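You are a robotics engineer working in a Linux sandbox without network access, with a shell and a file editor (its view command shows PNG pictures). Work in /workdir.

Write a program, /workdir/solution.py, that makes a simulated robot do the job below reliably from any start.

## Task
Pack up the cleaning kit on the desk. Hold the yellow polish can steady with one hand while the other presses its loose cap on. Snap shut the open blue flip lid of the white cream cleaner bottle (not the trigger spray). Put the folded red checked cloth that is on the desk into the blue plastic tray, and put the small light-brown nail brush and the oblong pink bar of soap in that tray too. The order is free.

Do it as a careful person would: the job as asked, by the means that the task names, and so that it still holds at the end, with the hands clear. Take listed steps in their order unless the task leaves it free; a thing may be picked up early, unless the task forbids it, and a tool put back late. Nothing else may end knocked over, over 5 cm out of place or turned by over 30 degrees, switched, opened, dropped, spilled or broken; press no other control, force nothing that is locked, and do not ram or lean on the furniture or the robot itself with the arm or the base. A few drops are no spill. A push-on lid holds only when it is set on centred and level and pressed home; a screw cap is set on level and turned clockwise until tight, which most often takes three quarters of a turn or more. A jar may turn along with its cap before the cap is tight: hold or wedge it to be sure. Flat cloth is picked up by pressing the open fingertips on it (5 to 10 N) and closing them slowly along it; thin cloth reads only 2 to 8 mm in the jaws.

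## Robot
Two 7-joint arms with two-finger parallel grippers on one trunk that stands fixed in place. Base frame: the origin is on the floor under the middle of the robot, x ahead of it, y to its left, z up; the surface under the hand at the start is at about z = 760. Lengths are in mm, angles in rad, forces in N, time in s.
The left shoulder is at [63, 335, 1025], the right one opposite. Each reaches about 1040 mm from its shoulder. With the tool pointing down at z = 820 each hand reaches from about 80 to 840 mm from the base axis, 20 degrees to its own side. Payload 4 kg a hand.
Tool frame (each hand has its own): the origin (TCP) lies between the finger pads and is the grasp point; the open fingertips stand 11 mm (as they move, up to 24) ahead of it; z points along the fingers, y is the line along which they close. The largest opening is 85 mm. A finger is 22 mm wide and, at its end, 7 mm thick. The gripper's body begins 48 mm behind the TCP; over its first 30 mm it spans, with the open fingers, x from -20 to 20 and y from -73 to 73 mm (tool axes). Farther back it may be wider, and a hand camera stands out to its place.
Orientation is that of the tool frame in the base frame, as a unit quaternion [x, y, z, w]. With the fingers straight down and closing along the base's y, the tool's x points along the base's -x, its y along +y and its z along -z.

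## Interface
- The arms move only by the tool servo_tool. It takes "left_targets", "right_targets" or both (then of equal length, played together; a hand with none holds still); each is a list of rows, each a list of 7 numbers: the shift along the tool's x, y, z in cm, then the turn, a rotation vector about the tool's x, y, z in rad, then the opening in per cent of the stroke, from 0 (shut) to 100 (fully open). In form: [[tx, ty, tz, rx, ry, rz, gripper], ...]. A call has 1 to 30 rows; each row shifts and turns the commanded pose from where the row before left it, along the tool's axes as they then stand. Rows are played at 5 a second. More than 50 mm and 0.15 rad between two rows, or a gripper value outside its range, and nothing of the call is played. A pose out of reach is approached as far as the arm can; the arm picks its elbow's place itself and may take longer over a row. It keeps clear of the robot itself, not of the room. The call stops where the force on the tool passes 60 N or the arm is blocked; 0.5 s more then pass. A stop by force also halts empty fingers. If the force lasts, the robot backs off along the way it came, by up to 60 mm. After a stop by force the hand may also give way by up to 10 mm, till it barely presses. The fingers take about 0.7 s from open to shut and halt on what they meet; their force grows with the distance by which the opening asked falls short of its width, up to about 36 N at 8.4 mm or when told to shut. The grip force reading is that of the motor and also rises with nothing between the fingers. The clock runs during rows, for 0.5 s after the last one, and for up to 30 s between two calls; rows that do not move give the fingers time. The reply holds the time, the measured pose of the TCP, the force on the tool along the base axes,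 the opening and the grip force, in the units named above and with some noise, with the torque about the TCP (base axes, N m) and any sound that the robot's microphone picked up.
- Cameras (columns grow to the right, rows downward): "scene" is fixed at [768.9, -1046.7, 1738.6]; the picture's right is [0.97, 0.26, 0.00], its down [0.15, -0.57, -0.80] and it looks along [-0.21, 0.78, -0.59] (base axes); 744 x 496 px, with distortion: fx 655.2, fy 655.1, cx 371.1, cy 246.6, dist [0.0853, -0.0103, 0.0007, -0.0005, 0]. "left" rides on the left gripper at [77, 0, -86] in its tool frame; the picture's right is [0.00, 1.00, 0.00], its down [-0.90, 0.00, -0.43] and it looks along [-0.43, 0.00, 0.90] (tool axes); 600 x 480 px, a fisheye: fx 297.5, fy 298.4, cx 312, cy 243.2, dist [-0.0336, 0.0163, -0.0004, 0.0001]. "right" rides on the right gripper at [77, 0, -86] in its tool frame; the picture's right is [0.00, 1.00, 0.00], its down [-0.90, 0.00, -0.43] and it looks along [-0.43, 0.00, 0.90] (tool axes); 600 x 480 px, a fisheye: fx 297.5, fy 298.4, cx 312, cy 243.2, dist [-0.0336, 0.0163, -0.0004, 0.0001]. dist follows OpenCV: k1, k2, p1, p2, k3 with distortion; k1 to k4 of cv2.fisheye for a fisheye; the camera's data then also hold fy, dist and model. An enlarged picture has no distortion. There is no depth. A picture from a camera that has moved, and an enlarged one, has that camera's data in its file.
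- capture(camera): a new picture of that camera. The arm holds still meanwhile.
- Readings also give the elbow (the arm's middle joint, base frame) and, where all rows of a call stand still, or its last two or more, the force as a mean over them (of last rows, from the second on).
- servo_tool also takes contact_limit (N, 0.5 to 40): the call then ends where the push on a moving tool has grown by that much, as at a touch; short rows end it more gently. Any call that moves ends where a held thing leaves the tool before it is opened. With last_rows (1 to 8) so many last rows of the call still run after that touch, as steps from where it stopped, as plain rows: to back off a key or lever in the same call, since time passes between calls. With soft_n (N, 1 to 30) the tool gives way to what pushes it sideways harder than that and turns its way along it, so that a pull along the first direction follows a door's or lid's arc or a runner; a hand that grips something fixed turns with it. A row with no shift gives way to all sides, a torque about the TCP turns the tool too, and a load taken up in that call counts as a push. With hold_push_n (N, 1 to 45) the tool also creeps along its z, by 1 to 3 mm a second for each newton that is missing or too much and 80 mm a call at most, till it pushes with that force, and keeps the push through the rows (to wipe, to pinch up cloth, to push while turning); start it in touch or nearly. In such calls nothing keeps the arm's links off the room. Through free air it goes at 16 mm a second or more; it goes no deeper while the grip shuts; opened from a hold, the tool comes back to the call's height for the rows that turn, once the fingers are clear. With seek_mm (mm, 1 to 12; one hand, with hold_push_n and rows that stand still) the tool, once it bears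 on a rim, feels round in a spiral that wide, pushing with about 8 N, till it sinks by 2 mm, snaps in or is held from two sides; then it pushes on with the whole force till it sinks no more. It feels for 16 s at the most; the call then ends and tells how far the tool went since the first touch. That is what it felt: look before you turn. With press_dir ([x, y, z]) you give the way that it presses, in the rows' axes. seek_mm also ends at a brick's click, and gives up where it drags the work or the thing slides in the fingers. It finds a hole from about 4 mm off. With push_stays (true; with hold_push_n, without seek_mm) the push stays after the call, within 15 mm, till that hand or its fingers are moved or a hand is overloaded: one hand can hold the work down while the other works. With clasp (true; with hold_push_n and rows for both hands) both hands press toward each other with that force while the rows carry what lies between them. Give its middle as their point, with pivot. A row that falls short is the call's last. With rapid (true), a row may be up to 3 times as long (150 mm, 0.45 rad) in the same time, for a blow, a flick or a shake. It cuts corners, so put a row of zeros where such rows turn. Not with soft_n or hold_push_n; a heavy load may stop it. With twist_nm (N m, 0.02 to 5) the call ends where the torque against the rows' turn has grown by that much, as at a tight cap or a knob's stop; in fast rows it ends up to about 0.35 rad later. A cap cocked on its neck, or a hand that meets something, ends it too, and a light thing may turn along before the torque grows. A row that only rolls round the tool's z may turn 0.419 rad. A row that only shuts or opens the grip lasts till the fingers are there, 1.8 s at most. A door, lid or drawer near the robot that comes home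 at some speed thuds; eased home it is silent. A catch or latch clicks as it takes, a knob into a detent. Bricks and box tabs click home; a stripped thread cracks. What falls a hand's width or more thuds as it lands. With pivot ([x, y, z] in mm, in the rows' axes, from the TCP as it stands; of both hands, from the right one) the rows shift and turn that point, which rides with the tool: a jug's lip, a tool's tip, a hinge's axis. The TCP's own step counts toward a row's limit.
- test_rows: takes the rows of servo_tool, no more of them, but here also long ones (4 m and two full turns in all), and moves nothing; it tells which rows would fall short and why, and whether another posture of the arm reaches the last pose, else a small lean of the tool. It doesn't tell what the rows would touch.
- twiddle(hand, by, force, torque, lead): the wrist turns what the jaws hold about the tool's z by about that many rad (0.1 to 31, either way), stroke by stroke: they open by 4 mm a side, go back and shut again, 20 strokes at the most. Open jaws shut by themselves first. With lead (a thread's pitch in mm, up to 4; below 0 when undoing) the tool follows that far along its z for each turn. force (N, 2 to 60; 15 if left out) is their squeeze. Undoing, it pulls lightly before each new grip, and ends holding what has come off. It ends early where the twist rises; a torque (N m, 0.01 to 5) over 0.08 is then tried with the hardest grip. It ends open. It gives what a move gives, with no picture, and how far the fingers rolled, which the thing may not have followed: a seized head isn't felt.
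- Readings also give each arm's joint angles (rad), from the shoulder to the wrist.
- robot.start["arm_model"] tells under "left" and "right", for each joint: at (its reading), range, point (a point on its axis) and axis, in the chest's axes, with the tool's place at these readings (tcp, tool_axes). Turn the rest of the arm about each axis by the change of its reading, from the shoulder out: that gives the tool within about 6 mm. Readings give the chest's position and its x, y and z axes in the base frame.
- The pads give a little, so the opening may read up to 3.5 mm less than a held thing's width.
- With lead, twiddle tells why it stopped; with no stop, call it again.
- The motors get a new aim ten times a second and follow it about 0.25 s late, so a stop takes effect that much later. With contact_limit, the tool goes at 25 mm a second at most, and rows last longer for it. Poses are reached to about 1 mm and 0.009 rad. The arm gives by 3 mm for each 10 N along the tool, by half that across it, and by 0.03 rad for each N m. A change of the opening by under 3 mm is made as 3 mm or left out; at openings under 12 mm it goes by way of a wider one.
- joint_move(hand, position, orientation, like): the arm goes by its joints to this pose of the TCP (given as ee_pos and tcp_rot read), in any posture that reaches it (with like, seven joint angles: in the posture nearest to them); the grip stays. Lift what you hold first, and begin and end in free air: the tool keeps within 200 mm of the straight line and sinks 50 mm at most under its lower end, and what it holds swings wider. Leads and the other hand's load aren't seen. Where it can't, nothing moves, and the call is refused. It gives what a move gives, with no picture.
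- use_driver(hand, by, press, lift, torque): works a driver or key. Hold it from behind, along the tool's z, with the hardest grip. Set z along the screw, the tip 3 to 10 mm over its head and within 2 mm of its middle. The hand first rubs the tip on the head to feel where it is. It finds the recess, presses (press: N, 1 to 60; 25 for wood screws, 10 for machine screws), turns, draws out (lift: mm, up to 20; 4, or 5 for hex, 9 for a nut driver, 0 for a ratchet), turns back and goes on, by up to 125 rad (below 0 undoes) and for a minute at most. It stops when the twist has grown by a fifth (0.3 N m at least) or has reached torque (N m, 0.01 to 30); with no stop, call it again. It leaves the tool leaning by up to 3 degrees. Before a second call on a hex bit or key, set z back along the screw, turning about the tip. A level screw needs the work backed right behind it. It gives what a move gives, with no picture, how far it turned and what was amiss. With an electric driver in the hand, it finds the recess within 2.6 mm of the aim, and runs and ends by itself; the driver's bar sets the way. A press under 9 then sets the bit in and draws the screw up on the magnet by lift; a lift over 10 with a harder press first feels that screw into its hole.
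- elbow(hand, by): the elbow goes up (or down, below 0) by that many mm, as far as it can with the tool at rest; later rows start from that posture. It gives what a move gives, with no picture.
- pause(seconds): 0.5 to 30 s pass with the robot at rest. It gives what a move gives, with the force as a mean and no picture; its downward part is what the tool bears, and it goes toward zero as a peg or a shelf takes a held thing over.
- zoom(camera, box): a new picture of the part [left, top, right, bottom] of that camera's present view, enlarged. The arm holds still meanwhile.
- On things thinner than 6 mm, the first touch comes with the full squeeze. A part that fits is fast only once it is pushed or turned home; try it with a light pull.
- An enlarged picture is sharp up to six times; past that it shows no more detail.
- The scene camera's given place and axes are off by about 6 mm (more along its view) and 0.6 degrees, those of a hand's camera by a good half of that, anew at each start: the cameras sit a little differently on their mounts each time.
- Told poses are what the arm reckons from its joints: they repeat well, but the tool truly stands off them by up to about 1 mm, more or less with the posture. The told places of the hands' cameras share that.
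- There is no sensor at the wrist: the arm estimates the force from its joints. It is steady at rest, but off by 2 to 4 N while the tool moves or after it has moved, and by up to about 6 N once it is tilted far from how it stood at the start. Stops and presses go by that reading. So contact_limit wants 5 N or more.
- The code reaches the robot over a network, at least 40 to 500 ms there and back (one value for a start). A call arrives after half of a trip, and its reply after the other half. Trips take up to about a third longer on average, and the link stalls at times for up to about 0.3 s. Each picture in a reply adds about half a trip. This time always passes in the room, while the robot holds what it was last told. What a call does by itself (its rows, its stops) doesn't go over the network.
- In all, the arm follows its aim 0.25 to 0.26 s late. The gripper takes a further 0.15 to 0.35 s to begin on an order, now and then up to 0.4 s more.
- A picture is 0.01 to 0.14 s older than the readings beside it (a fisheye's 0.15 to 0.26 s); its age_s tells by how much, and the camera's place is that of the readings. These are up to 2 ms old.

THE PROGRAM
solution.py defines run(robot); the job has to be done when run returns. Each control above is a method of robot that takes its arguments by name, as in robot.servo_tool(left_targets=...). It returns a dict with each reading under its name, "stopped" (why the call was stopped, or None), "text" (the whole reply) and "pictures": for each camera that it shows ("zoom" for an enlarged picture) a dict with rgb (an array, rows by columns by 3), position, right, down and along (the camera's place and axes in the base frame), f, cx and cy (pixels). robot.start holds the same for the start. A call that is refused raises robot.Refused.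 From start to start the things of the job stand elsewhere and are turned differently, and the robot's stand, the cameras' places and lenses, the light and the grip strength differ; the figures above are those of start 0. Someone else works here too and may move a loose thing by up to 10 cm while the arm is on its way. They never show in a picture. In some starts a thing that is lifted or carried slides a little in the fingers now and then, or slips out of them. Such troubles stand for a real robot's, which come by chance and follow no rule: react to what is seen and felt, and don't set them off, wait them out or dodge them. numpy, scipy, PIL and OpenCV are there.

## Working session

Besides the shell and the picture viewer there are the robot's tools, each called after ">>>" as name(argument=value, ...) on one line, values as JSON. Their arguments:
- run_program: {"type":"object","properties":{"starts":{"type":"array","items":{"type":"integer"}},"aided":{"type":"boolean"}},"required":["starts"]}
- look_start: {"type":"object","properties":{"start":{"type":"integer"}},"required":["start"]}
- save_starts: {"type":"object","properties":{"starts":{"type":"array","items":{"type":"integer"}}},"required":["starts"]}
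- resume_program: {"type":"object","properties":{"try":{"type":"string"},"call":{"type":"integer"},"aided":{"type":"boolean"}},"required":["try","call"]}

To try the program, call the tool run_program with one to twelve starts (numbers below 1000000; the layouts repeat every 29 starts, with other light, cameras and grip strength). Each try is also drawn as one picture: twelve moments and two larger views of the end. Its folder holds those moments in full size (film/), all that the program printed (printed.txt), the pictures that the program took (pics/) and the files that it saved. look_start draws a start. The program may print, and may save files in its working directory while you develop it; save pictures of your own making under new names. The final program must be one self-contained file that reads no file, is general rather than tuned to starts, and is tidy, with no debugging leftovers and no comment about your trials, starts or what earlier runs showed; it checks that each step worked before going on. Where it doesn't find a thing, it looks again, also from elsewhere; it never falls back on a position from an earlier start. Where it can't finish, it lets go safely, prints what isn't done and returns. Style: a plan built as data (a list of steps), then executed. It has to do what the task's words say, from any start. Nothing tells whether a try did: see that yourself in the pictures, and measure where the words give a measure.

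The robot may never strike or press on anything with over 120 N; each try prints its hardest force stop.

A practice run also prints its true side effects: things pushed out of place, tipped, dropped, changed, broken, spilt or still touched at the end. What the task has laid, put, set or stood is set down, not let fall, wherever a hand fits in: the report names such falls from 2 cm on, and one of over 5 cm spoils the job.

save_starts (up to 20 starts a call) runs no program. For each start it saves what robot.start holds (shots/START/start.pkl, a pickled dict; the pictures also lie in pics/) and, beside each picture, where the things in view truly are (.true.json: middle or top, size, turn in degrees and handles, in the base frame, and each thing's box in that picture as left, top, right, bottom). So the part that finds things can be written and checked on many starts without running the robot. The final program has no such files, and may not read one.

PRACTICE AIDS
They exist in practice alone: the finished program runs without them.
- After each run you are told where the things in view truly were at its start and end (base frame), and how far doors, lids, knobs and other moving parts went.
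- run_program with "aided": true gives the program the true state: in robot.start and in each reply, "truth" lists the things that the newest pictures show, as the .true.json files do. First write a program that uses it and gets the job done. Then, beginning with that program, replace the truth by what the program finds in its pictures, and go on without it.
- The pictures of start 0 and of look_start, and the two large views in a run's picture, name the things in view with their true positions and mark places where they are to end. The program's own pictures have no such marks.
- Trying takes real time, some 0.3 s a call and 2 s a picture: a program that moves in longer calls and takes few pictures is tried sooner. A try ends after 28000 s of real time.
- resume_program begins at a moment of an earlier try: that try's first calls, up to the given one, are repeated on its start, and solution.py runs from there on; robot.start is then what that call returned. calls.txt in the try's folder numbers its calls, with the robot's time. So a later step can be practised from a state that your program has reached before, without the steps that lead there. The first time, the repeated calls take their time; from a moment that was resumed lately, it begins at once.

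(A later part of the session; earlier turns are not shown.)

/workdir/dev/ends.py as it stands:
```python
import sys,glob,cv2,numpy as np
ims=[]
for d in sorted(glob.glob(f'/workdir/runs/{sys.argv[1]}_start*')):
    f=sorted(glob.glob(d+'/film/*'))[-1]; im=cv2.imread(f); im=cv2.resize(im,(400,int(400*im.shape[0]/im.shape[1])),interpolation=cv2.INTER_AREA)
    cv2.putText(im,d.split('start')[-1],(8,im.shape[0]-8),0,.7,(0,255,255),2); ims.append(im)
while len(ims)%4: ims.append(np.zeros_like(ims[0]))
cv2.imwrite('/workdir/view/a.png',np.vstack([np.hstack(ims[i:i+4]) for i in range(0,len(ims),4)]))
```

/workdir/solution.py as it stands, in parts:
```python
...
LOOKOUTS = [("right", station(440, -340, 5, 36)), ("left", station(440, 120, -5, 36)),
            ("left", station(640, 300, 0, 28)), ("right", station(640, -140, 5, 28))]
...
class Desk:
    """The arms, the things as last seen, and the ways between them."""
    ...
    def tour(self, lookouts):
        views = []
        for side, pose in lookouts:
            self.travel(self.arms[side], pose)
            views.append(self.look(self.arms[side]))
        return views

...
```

>>> run_program(starts=[810,811,812,813,814,815,816,817,818,819], aided=false)

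```text
start 810: the program ran to its end; ended at 280 s after 127 calls; force stops 0; side effects: none; picture: runs/062_start810/film.png
truly, at the start (base frame, mm): furniture polish can middle [777.0, 196.0, 857.0], turned -108.0 degrees; cream cleaner flip lid middle [670.0, -230.0, 987.0], turned to 80.0 degrees (shut 0.0, open 150.0); checked cloth middle [568.0, 277.0, 765.0], its own corners [[665.0, 181.0, 761.0], [653.0, 181.0, 768.0], [668.0, 223.0, 766.0], [664.0, 198.0, 764.0]], 25% lying open; blue plastic tray middle [541.0, -19.0, 790.0], turned -166.0 degrees; nail brush middle [886.0, 254.0, 777.0], turned -47.0 degrees; bar of soap middle [741.0, 377.0, 775.0], turned 22.0 degrees
truly, at the end (base frame, mm): furniture polish can middle [777.0, 196.0, 857.0], turned -108.0 degrees; cream cleaner flip lid middle [670.0, -250.0, 970.0], turned to 0.0 degrees (shut 0.0, open 150.0); checked cloth middle [527.0, 30.0, 781.0], its own corners [[617.0, 71.0, 770.0], [593.0, 13.0, 766.0], [621.0, 12.0, 793.0], [626.0, -1.0, 779.0]], 15% lying open; blue plastic tray middle [541.0, -19.0, 790.0], turned -166.0 degrees; nail brush middle [512.0, -107.0, 781.0], turned -136.0 degrees; bar of soap middle [597.0, -74.0, 779.0], turned -31.0 degrees; cream cleaner middle [670.0, -250.0, 863.0], turned 0.0 degrees; lid middle [777.0, 196.0, 950.0], turned 15.0 degrees
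truly, parts that move: cream cleaner flip lid turns from 0 (shut) to 150 (open) degrees: 80 at the start, 0 to 80 on the way, 0 at the end; spray bottle trigger turns from 0 (shut) to 20 (open) degrees: -0 at the start, -0 to -0 on the way, -0 at the end
All done.

start 811: the program ran to its end; ended at 617 s after 242 calls; force stops 0; side effects: none; picture: runs/062_start811/film.png
truly, at the start (base frame, mm): furniture polish can middle [936.0, 182.0, 857.0], turned 154.0 degrees; cream cleaner flip lid middle [670.0, -280.0, 987.0], turned to 80.0 degrees (shut 0.0, open 150.0); checked cloth middle [568.0, 227.0, 765.0], its own corners [[665.0, 131.0, 761.0], [653.0, 131.0, 768.0], [668.0, 173.0, 766.0], [664.0, 148.0, 764.0]], 25% lying open; blue plastic tray middle [552.0, -13.0, 790.0], turned 86.0 degrees; nail brush middle [849.0, 28.0, 777.0], turned 36.0 degrees; bar of soap middle [907.0, 302.0, 775.0], turned -50.0 degrees
truly, at the end (base frame, mm): furniture polish can middle [911.0, 168.0, 857.0], turned 154.0 degrees; cream cleaner flip lid middle [670.0, -300.0, 970.0], turned to -0.0 degrees (shut 0.0, open 150.0); checked cloth middle [489.0, -4.0, 782.0], its own corners [[473.0, -48.0, 765.0], [464.0, -57.0, 766.0], [432.0, -76.0, 765.0], [431.0, -52.0, 765.0]], 16% lying open; blue plastic tray middle [552.0, -13.0, 790.0], turned 86.0 degrees; nail brush middle [628.0, -66.0, 781.0], turned -48.0 degrees; bar of soap middle [623.0, 36.0, 779.0], turned 56.0 degrees; cream cleaner middle [670.0, -300.0, 863.0], turned 0.0 degrees
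truly, parts that move: cream cleaner flip lid turns from 0 (shut) to 150 (open) degrees: 80 at the start, -0 to 80 on the way, -0 at the end; spray bottle trigger turns from 0 (shut) to 20 (open) degrees: -0 at the start, -0 to -0 on the way, -0 at the end
the right hand was stopped: stopped in row 6 (right hand): the held thing left the tool; the commanded pose is now the measured one
All done.

start 812: the program ran to its end; ended at 335 s after 160 calls; force stops 0; side effects: none; picture: runs/062_start812/film.png
truly, at the start (base frame, mm): furniture polish can middle [682.0, -107.0, 857.0], turned 76.0 degrees; cream cleaner flip lid middle [570.0, -330.0, 987.0], turned to 80.0 degrees (shut 0.0, open 150.0); checked cloth middle [468.0, 177.0, 765.0], its own corners [[565.0, 81.0, 761.0], [553.0, 81.0, 768.0], [568.0, 123.0, 766.0], [564.0, 98.0, 764.0]], 25% lying open; blue plastic tray middle [443.0, -113.0, 790.0], turned -68.0 degrees; nail brush middle [795.0, 96.0, 777.0], turned 132.0 degrees; bar of soap middle [743.0, 220.0, 775.0], turned -20.0 degrees
truly, at the end (base frame, mm): furniture polish can middle [681.0, -108.0, 857.0], turned 75.0 degrees; cream cleaner flip lid middle [570.0, -350.0, 970.0], turned to -0.0 degrees (shut 0.0, open 150.0); checked cloth middle [488.0, -88.0, 781.0], its own corners [[494.0, -143.0, 765.0], [478.0, -139.0, 765.0], [456.0, -176.0, 768.0], [449.0, -150.0, 765.0]], 17% lying open; blue plastic tray middle [443.0, -113.0, 790.0], turned -68.0 degrees; nail brush middle [352.0, -94.0, 781.0], turned -98.0 degrees; bar of soap middle [396.0, -175.0, 779.0], turned -114.0 degrees; cream cleaner middle [570.0, -350.0, 863.0], turned 0.0 degrees; lid middle [681.0, -108.0, 950.0],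 turned -1.0 degrees; spray bottle trigger middle [894.0, 244.0, 985.0], turned to -0.0 degrees (shut 0.0, open 20.0)
truly, parts that move: cream cleaner flip lid turns from 0 (shut) to 150 (open) degrees: 80 at the start, -0 to 80 on the way, -0 at the end; spray bottle trigger turns from 0 (shut) to 20 (open) degrees: -0 at the start, -0 to -0 on the way, -0 at the end; left desk drawer slides from 0 (shut) to 380 (open) mm: 0 at the start, 0 to 0 on the way, 0 at the end
the soap is not quite where it was
the left hand was stopped: stopped in row 5 (left hand): the held thing left the tool; the commanded pose is now the measured one
All done.

start 813: the program ran to its end; ended at 308 s after 133 calls; force stops 0; side effects: none; picture: runs/062_start813/film.png
truly, at the start (base frame, mm): furniture polish can middle [797.0, 71.0, 857.0], turned -53.0 degrees; cream cleaner flip lid middle [620.0, -280.0, 987.0], turned to 80.0 degrees (shut 0.0, open 150.0); checked cloth middle [518.0, 227.0, 765.0], its own corners [[615.0, 131.0, 761.0], [603.0, 131.0, 768.0], [618.0, 173.0, 766.0], [614.0, 148.0, 764.0]], 25% lying open; blue plastic tray middle [577.0, -97.0, 790.0], turned -97.0 degrees; nail brush middle [783.0, 158.0, 777.0], turned -20.0 degrees; bar of soap middle [792.0, 360.0, 775.0], turned 75.0 degrees; cream cleaner middle [620.0, -300.0, 863.0], turned 0.0 degrees
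truly, at the end (base frame, mm): furniture polish can middle [797.0, 72.0, 857.0], turned -53.0 degrees; cream cleaner flip lid middle [620.0, -300.0, 970.0], turned to -0.0 degrees (shut 0.0, open 150.0); checked cloth middle [519.0, -86.0, 781.0], its own corners [[476.0, -147.0, 765.0], [487.0, -144.0, 766.0], [448.0, -139.0, 769.0], [447.0, -142.0, 766.0]], 17% lying open; blue plastic tray middle [577.0, -97.0, 790.0], turned -97.0 degrees; nail brush middle [646.0, -160.0, 781.0], turned -52.0 degrees; bar of soap middle [659.0, -74.0, 779.0], turned -51.0 degrees; cream cleaner middle [620.0, -300.0, 863.0], turned 0.0 degrees
truly, parts that move: cream cleaner flip lid turns from 0 (shut) to 150 (open) degrees: 80 at the start, -0 to 80 on the way, -0 at the end; spray bottle trigger turns from 0 (shut) to 20 (open) degrees: -0 at the start, -0 to -0 on the way, -0 at the end
All done.

start 814: the program ran to its end; ended at 308 s after 130 calls; force stops 0; side effects: none; picture: runs/062_start814/film.png
truly, at the start (base frame, mm): furniture polish can middle [770.0, 24.0, 857.0], turned -85.0 degrees; cream cleaner flip lid middle [570.0, -230.0, 987.0], turned to 80.0 degrees (shut 0.0, open 150.0); checked cloth middle [468.0, 277.0, 765.0], its own corners [[565.0, 181.0, 761.0], [553.0, 181.0, 768.0], [568.0, 223.0, 766.0], [564.0, 198.0, 764.0]], 25% lying open; blue plastic tray middle [529.0, -35.0, 790.0], turned 94.0 degrees; nail brush middle [691.0, 395.0, 777.0], turned 72.0 degrees; bar of soap middle [812.0, 153.0, 775.0], turned -38.0 degrees; cream cleaner middle [570.0, -250.0, 863.0], turned 0.0 degrees
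truly, at the end (base frame, mm): furniture polish can middle [770.0, 24.0, 857.0], turned -84.0 degrees; cream cleaner flip lid middle [570.0, -250.0, 970.0], turned to -0.0 degrees (shut 0.0, open 150.0); checked cloth middle [477.0, -33.0, 782.0], its own corners [[489.0, -138.0, 772.0], [449.0, -81.0, 765.0], [414.0, -97.0, 778.0], [412.0, -97.0, 767.0]], 17% lying open; blue plastic tray middle [529.0, -35.0, 790.0], turned 94.0 degrees; nail brush middle [602.0, 24.0, 781.0], turned -41.0 degrees; bar of soap middle [615.0, -64.0, 779.0], turned -26.0 degrees; cream cleaner middle [570.0, -250.0, 863.0], turned 0.0 degrees; spray bottle trigger middle [894.0, 344.0, 985.0], turned to -0.0 degrees (shut 0.0, open 20.0); tumbler middle [770.0, -580.0, 806.0], turned 0.0 degrees; coaster middle [610.0, -690.0, 763.0], turned 0.0 degrees
truly, parts that move: cream cleaner flip lid turns from 0 (shut) to 150 (open) degrees: 80 at the start, -0 to 80 on the way, -0 at the end; spray bottle trigger turns from 0 (shut) to 20 (open) degrees: -0 at the start, -0 to -0 on the way, -0 at the end
All done.

start 815: the program ran to its end; ended at 311 s after 136 calls; force stops 0; side effects: none; picture: runs/062_start815/film.png
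truly, at the start (base frame, mm): furniture polish can middle [834.0, -109.0, 857.0], turned -45.0 degrees; cream cleaner flip lid middle [570.0, -330.0, 987.0], turned to 80.0 degrees (shut 0.0, open 150.0); checked cloth middle [468.0, 177.0, 765.0], its own corners [[565.0, 81.0, 761.0], [553.0, 81.0, 768.0], [568.0, 123.0, 766.0], [564.0, 98.0, 764.0]], 25% lying open; blue plastic tray middle [472.0, -110.0, 790.0], turned 178.0 degrees; nail brush middle [727.0, 93.0, 777.0], turned -64.0 degrees; bar of soap middle [839.0, 127.0, 775.0], turned 17.0 degrees; cream cleaner middle [570.0, -350.0, 863.0], turned 0.0 degrees
truly, at the end (base frame, mm): furniture polish can middle [835.0, -109.0, 857.0], turned -45.0 degrees; cream cleaner flip lid middle [570.0, -350.0, 970.0], turned to -0.0 degrees (shut 0.0, open 150.0); checked cloth middle [470.0, -65.0, 780.0], its own corners [[540.0, -73.0, 765.0], [543.0, -75.0, 767.0], [541.0, -130.0, 771.0], [545.0, -126.0, 766.0]], 17% lying open; blue plastic tray middle [472.0, -110.0, 790.0], turned 178.0 degrees; nail brush middle [417.0, -183.0, 781.0], turned -152.0 degrees; bar of soap middle [522.0, -187.0, 779.0], turned -45.0 degrees; cream cleaner middle [570.0, -350.0, 863.0], turned 0.0 degrees; spray bottle trigger middle [894.0, 244.0, 985.0], turned to -0.0 degrees (shut 0.0, open 20.0)
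truly, parts that move: cream cleaner flip lid turns from 0 (shut) to 150 (open) degrees: 80 at the start, -0 to 80 on the way, -0 at the end; spray bottle trigger turns from 0 (shut) to 20 (open) degrees: -0 at the start, -0 to -0 on the way, -0 at the end
the brush is not quite where it was
All done.

start 816: the program ran to its end; ended at 300 s after 142 calls; force stops 0; side effects: none; picture: runs/062_start816/film.png
truly, at the start (base frame, mm): furniture polish can middle [798.0, 111.0, 857.0], turned -116.0 degrees; cream cleaner flip lid middle [570.0, -280.0, 987.0], turned to 80.0 degrees (shut 0.0, open 150.0); checked cloth middle [468.0, 227.0, 765.0], its own corners [[565.0, 131.0, 761.0], [553.0, 131.0, 768.0], [568.0, 173.0, 766.0], [564.0, 148.0, 764.0]], 25% lying open; blue plastic tray middle [483.0, -66.0, 790.0], turned 168.0 degrees; nail brush middle [722.0, 5.0, 777.0], turned -56.0 degrees; bar of soap middle [769.0, 200.0, 775.0], turned -178.0 degrees; cream cleaner middle [570.0, -300.0, 863.0], turned 0.0 degrees
truly, at the end (base frame, mm): furniture polish can middle [798.0, 111.0, 857.0], turned -116.0 degrees; cream cleaner flip lid middle [570.0, -300.0, 970.0], turned to -0.0 degrees (shut 0.0, open 150.0); checked cloth middle [481.0, -31.0, 780.0], its own corners [[547.0, -82.0, 765.0], [538.0, -85.0, 766.0], [545.0, -99.0, 790.0], [544.0, -112.0, 783.0]], 17% lying open; blue plastic tray middle [478.0, -64.0, 790.0], turned 171.0 degrees; nail brush middle [421.0, -107.0, 785.0], turned -27.0 degrees; bar of soap middle [514.0, -149.0, 779.0], turned 126.0 degrees; cream cleaner middle [570.0, -300.0, 863.0], turned 0.0 degrees; spray bottle trigger middle [894.0, 294.0, 985.0], turned to -0.0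 degrees (shut 0.0, open 20.0); tumbler middle [770.0, -630.0, 806.0], turned 0.0 degrees
truly, parts that move: cream cleaner flip lid turns from 0 (shut) to 150 (open) degrees: 80 at the start, -0 to 80 on the way, -0 at the end; spray bottle trigger turns from 0 (shut) to 20 (open) degrees: -0 at the start, -0 to -0 on the way, -0 at the end
the brush is not quite where it was
All done.

start 817: the program ran to its end; ended at 314 s after 143 calls; force stops 0; side effects: none; picture: runs/062_start817/film.png
truly, at the start (base frame, mm): furniture polish can middle [924.0, 212.0, 857.0], turned 145.0 degrees; cream cleaner flip lid middle [670.0, -230.0, 987.0], turned to 80.0 degrees (shut 0.0, open 150.0); checked cloth middle [568.0, 277.0, 765.0], its own corners [[665.0, 181.0, 761.0], [653.0, 181.0, 768.0], [668.0, 223.0, 766.0], [664.0, 198.0, 764.0]], 25% lying open; blue plastic tray middle [567.0, -35.0, 790.0], turned 96.0 degrees; nail brush middle [788.0, 29.0, 777.0], turned 76.0 degrees; bar of soap middle [843.0, 371.0, 775.0], turned 13.0 degrees
truly, at the end (base frame, mm): furniture polish can middle [924.0, 213.0, 857.0], turned 145.0 degrees; cream cleaner flip lid middle [670.0, -250.0, 970.0], turned to -0.0 degrees (shut 0.0, open 150.0); checked cloth middle [514.0, -36.0, 780.0], its own corners [[493.0, -106.0, 765.0], [496.0, -101.0, 767.0], [454.0, -111.0, 773.0], [456.0, -114.0, 766.0]], 18% lying open; blue plastic tray middle [567.0, -35.0, 790.0], turned 96.0 degrees; nail brush middle [626.0, -74.0, 781.0], turned -99.0 degrees; bar of soap middle [644.0, 17.0, 779.0], turned -54.0 degrees; cream cleaner middle [670.0, -250.0, 863.0], turned 0.0 degrees
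truly, parts that move: cream cleaner flip lid turns from 0 (shut) to 150 (open) degrees: 80 at the start, -0 to 80 on the way, -0 at the end; spray bottle trigger turns from 0 (shut) to 20 (open) degrees: -0 at the start, -0 to -0 on the way, -0 at the end
All done.

start 818: the program ran to its end; ended at 301 s after 136 calls; force stops 0; side effects: none; picture: runs/062_start818/film.png
truly, at the start (base frame, mm): furniture polish can middle [690.0, 168.0, 857.0], turned 40.0 degrees; cream cleaner flip lid middle [620.0, -280.0, 987.0], turned to 80.0 degrees (shut 0.0, open 150.0); checked cloth middle [518.0, 227.0, 765.0], its own corners [[615.0, 131.0, 761.0], [603.0, 131.0, 768.0], [618.0, 173.0, 766.0], [614.0, 148.0, 764.0]], 25% lying open; blue plastic tray middle [487.0, -38.0, 790.0], turned -2.0 degrees; nail brush middle [847.0, 98.0, 777.0], turned -38.0 degrees; bar of soap middle [709.0, 49.0, 775.0], turned -22.0 degrees; cream cleaner middle [620.0, -300.0, 863.0], turned 0.0 degrees
truly, at the end (base frame, mm): furniture polish can middle [690.0, 169.0, 857.0], turned 40.0 degrees; cream cleaner flip lid middle [620.0, -300.0, 970.0], turned to -0.0 degrees (shut 0.0, open 150.0); checked cloth middle [490.0, 13.0, 782.0], its own corners [[591.0, 40.0, 769.0], [546.0, -17.0, 766.0], [573.0, -43.0, 769.0], [554.0, -60.0, 767.0]], 16% lying open; blue plastic tray middle [487.0, -38.0, 790.0], turned -2.0 degrees; nail brush middle [426.0, -112.0, 781.0], turned -137.0 degrees; bar of soap middle [505.0, -119.0, 779.0], turned -92.0 degrees; cream cleaner middle [620.0, -300.0, 863.0], turned 0.0 degrees; lid middle [690.0, 169.0, 950.0], turned 18.0 degrees
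truly, parts that move: cream cleaner flip lid turns from 0 (shut) to 150 (open) degrees: 80 at the start, -0 to 80 on the way, -0 at the end; spray bottle trigger turns from 0 (shut) to 20 (open) degrees: -0 at the start, -0 to -0 on the way, -0 at the end
the brush is not quite where it was
All done.

start 819: the program ran to its end; ended at 290 s after 135 calls; force stops 0; side effects: none; picture: runs/062_start819/film.png
truly, at the start (base frame, mm): furniture polish can middle [780.0, 29.0, 857.0], turned 167.0 degrees; cream cleaner flip lid middle [620.0, -280.0, 987.0], turned to 80.0 degrees (shut 0.0, open 150.0); checked cloth middle [518.0, 227.0, 765.0], its own corners [[615.0, 131.0, 761.0], [603.0, 131.0, 768.0], [618.0, 173.0, 766.0], [614.0, 148.0, 764.0]], 25% lying open; blue plastic tray middle [442.0, -87.0, 790.0], turned 177.0 degrees; nail brush middle [775.0, 178.0, 777.0], turned -149.0 degrees; bar of soap middle [836.0, 302.0, 775.0], turned 58.0 degrees
truly, at the end (base frame, mm): furniture polish can middle [780.0, 29.0, 857.0], turned 167.0 degrees; cream cleaner flip lid middle [620.0, -300.0, 970.0], turned to -0.0 degrees (shut 0.0, open 150.0); checked cloth middle [441.0, -36.0, 780.0], its own corners [[518.0, -56.0, 765.0], [510.0, -53.0, 767.0], [522.0, -88.0, 772.0], [512.0, -104.0, 768.0]], 18% lying open; blue plastic tray middle [442.0, -87.0, 790.0], turned 177.0 degrees; nail brush middle [386.0, -158.0, 781.0], turned 147.0 degrees; bar of soap middle [479.0, -170.0, 779.0], turned -62.0 degrees; cream cleaner middle [620.0, -300.0, 863.0], turned 0.0 degrees
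truly, parts that move: cream cleaner flip lid turns from 0 (shut) to 150 (open) degrees: 80 at the start, -0 to 80 on the way, -0 at the end; spray bottle trigger turns from 0 (shut) to 20 (open) degrees: -0 at the start, -0 to -0 on the way, -0 at the end; middle desk drawer slides from 0 (shut) to 380 (open) mm: 0 at the start, 0 to 0 on the way, 0 at the end; left desk drawer slides from 0 (shut) to 380 (open) mm: 0 at the start, 0 to 0 on the way, 0 at the end
the brush is not quite where it was
All done.
```

```bash
cd /workdir; cmp solution.py final_v5.py; python3 dev/ends.py 062
```

```text
(no output)
```

View /workdir/view/a.png

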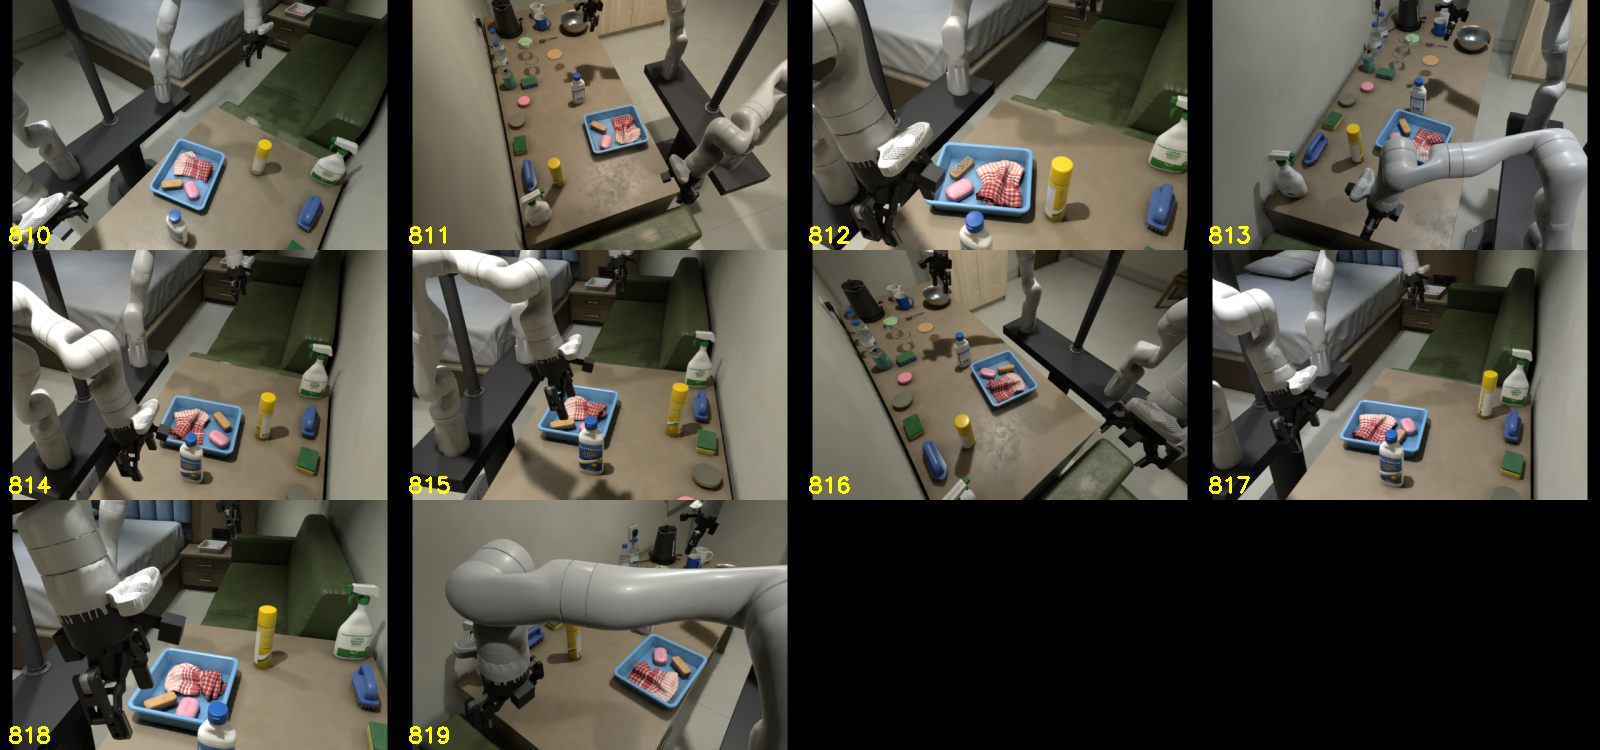

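```bash
cd /workdir && cmp solution.py final_v5.py; ls runs/062_start819/pics | tail -6; ls runs/062_start819/film | tail -5; grep -n -i "snap\|click" runs/062_start819/calls.txt | cut -c1-220; echo; grep -n -i "snap\|click\|thud\|left the tool" runs/062_start811/calls.txt | cut -c1-220; tail -3 runs/062_start811/calls.txt | cut -c1-220
```

```text
144_right.json
144_right.png
150_left.json
150_left.png
152_left.json
152_left.png
07_151s.png
08_182s.png
09_217s.png
10_261s.png
11_290s.png

240 606.1 s servo_tool
241 609.3 s servo_tool
242 617.1 s joint_move
```

View /workdir/runs/062_start811/film.png

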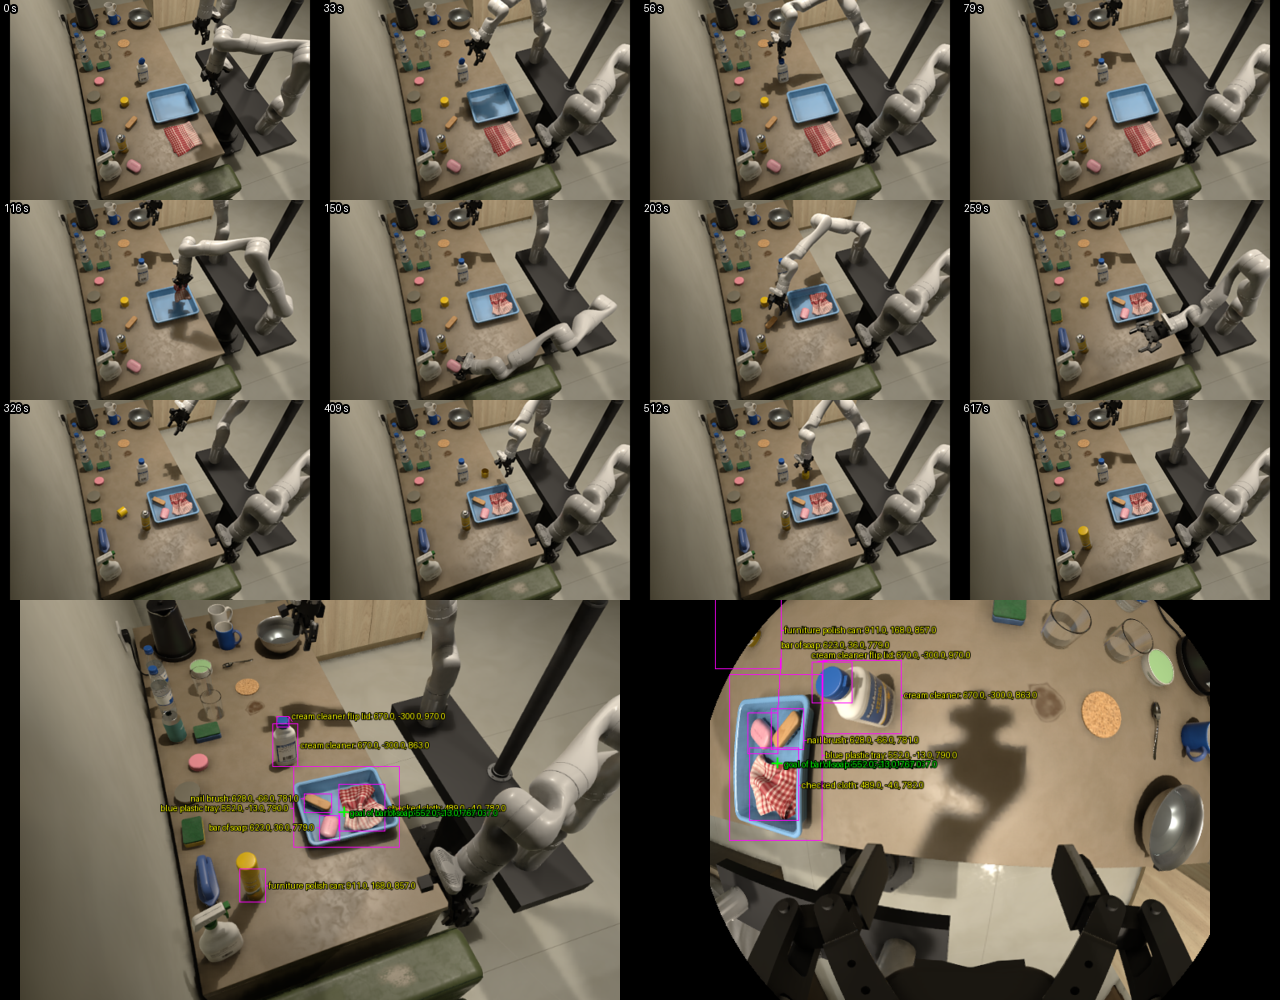

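View /workdir/runs/062_start819/film.png

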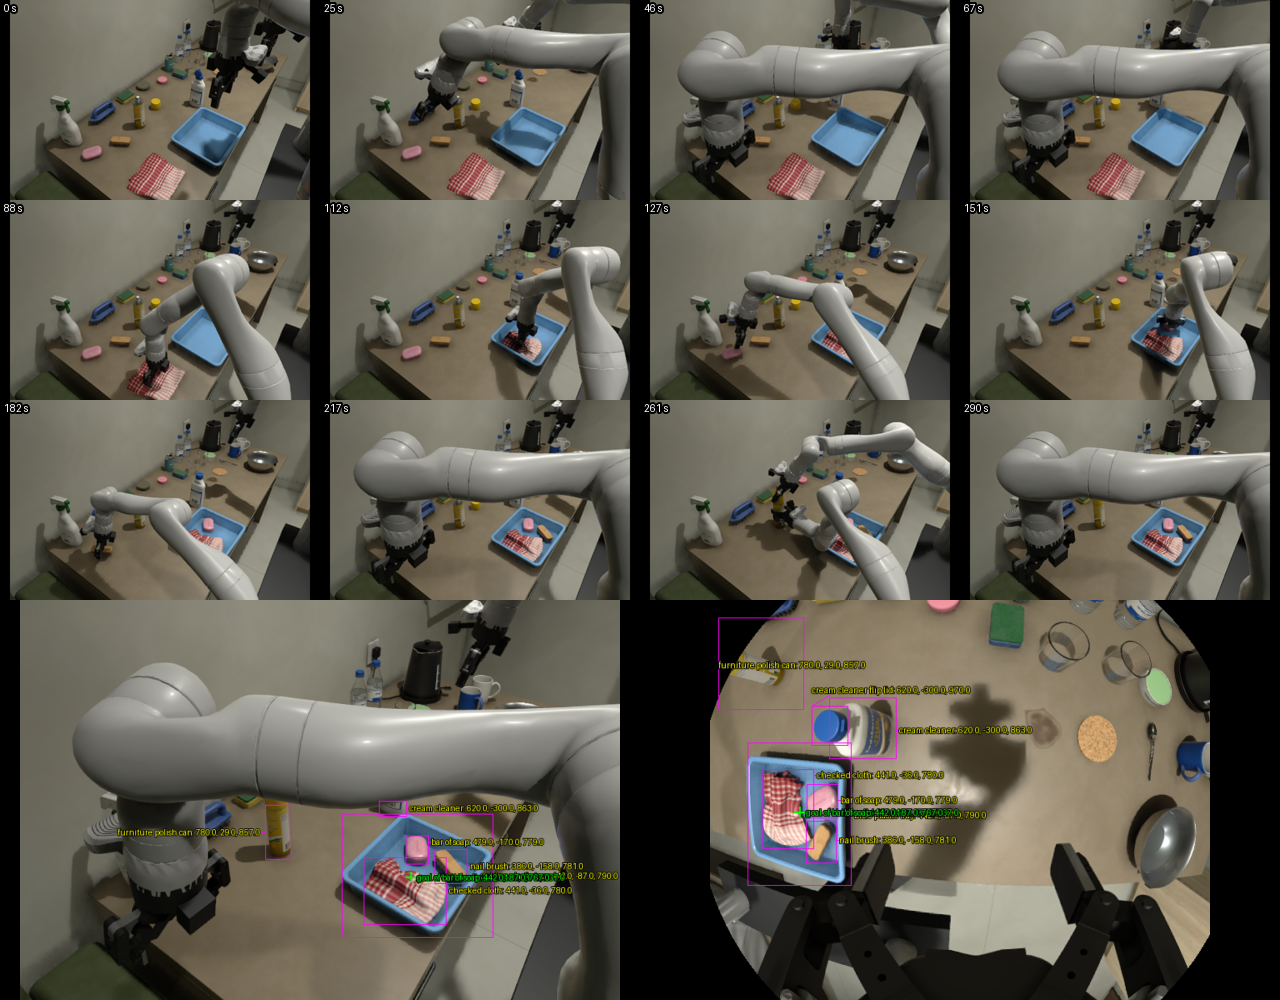

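```bash
cd /workdir && cp final_v5.py solution.py && cat >> solution.py <<'EOF'


def run(robot):
    desk = Desk(robot)
    desk.tour([LOOKOUTS[1]])
    for t in robot.capture(camera="left").get("truth", []):
        if t["name"] in ("lid", "furniture polish can"):
            print({k: t.get(k) for k in ("name", "centre", "tilt", "foot_top_z")})
EOF
tail -1 runs/062_start819/calls.txt
```

```text
135 290.0 s joint_move
```

>>> resume_program(try="062_start819", call=135, aided=true)

```text
start 819: the program ran to its end; ended at 296 s after 4 calls; force stops 0; side effects: none; picture: runs/063_start819/film.png
truly, at the start (base frame, mm): furniture polish can middle [780.0, 29.0, 857.0], turned 167.0 degrees; cream cleaner flip lid middle [620.0, -280.0, 987.0], turned to 80.0 degrees (shut 0.0, open 150.0); checked cloth middle [518.0, 227.0, 765.0], its own corners [[615.0, 131.0, 761.0], [603.0, 131.0, 768.0], [618.0, 173.0, 766.0], [614.0, 148.0, 764.0]], 25% lying open; blue plastic tray middle [442.0, -87.0, 790.0], turned 177.0 degrees; nail brush middle [775.0, 178.0, 777.0], turned -149.0 degrees; bar of soap middle [836.0, 302.0, 775.0], turned 58.0 degrees
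truly, at the end (base frame, mm): furniture polish can middle [780.0, 29.0, 857.0], turned 167.0 degrees; cream cleaner flip lid middle [620.0, -300.0, 970.0], turned to -0.0 degrees (shut 0.0, open 150.0); checked cloth middle [441.0, -36.0, 780.0], its own corners [[518.0, -56.0, 765.0], [510.0, -53.0, 767.0], [522.0, -88.0, 772.0], [512.0, -104.0, 768.0]], 18% lying open; blue plastic tray middle [442.0, -87.0, 790.0], turned 177.0 degrees; nail brush middle [386.0, -158.0, 781.0], turned 147.0 degrees; bar of soap middle [479.0, -170.0, 779.0], turned -62.0 degrees; cream cleaner middle [620.0, -300.0, 863.0], turned 0.0 degrees; lid middle [780.0, 29.0, 950.0], turned 1.0 degrees
truly, parts that move: cream cleaner flip lid turns from 0 (shut) to 150 (open) degrees: 80 at the start, -0 to 80 on the way, -0 at the end; spray bottle trigger turns from 0 (shut) to 20 (open) degrees: -0 at the start, -0 to -0 on the way, -0 at the end; middle desk drawer slides from 0 (shut) to 380 (open) mm: 0 at the start, 0 to 0 on the way, 0 at the end; left desk drawer slides from 0 (shut) to 380 (open) mm: 0 at the start, 0 to 0 on the way, 0 at the end
{'name': 'furniture polish can', 'centre': [780.0, 29.0, 857.0], 'tilt': 0, 'foot_top_z': [760.0, 955.0]}
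{'name': 'lid', 'centre': [780.0, 29.0, 950.0], 'tilt': 0, 'foot_top_z': [924.0, 976.0]}
```

```bash
cd /workdir && cp final_v5.py solution.py && cmp solution.py final_v5.py
```

```text
(no output)
```

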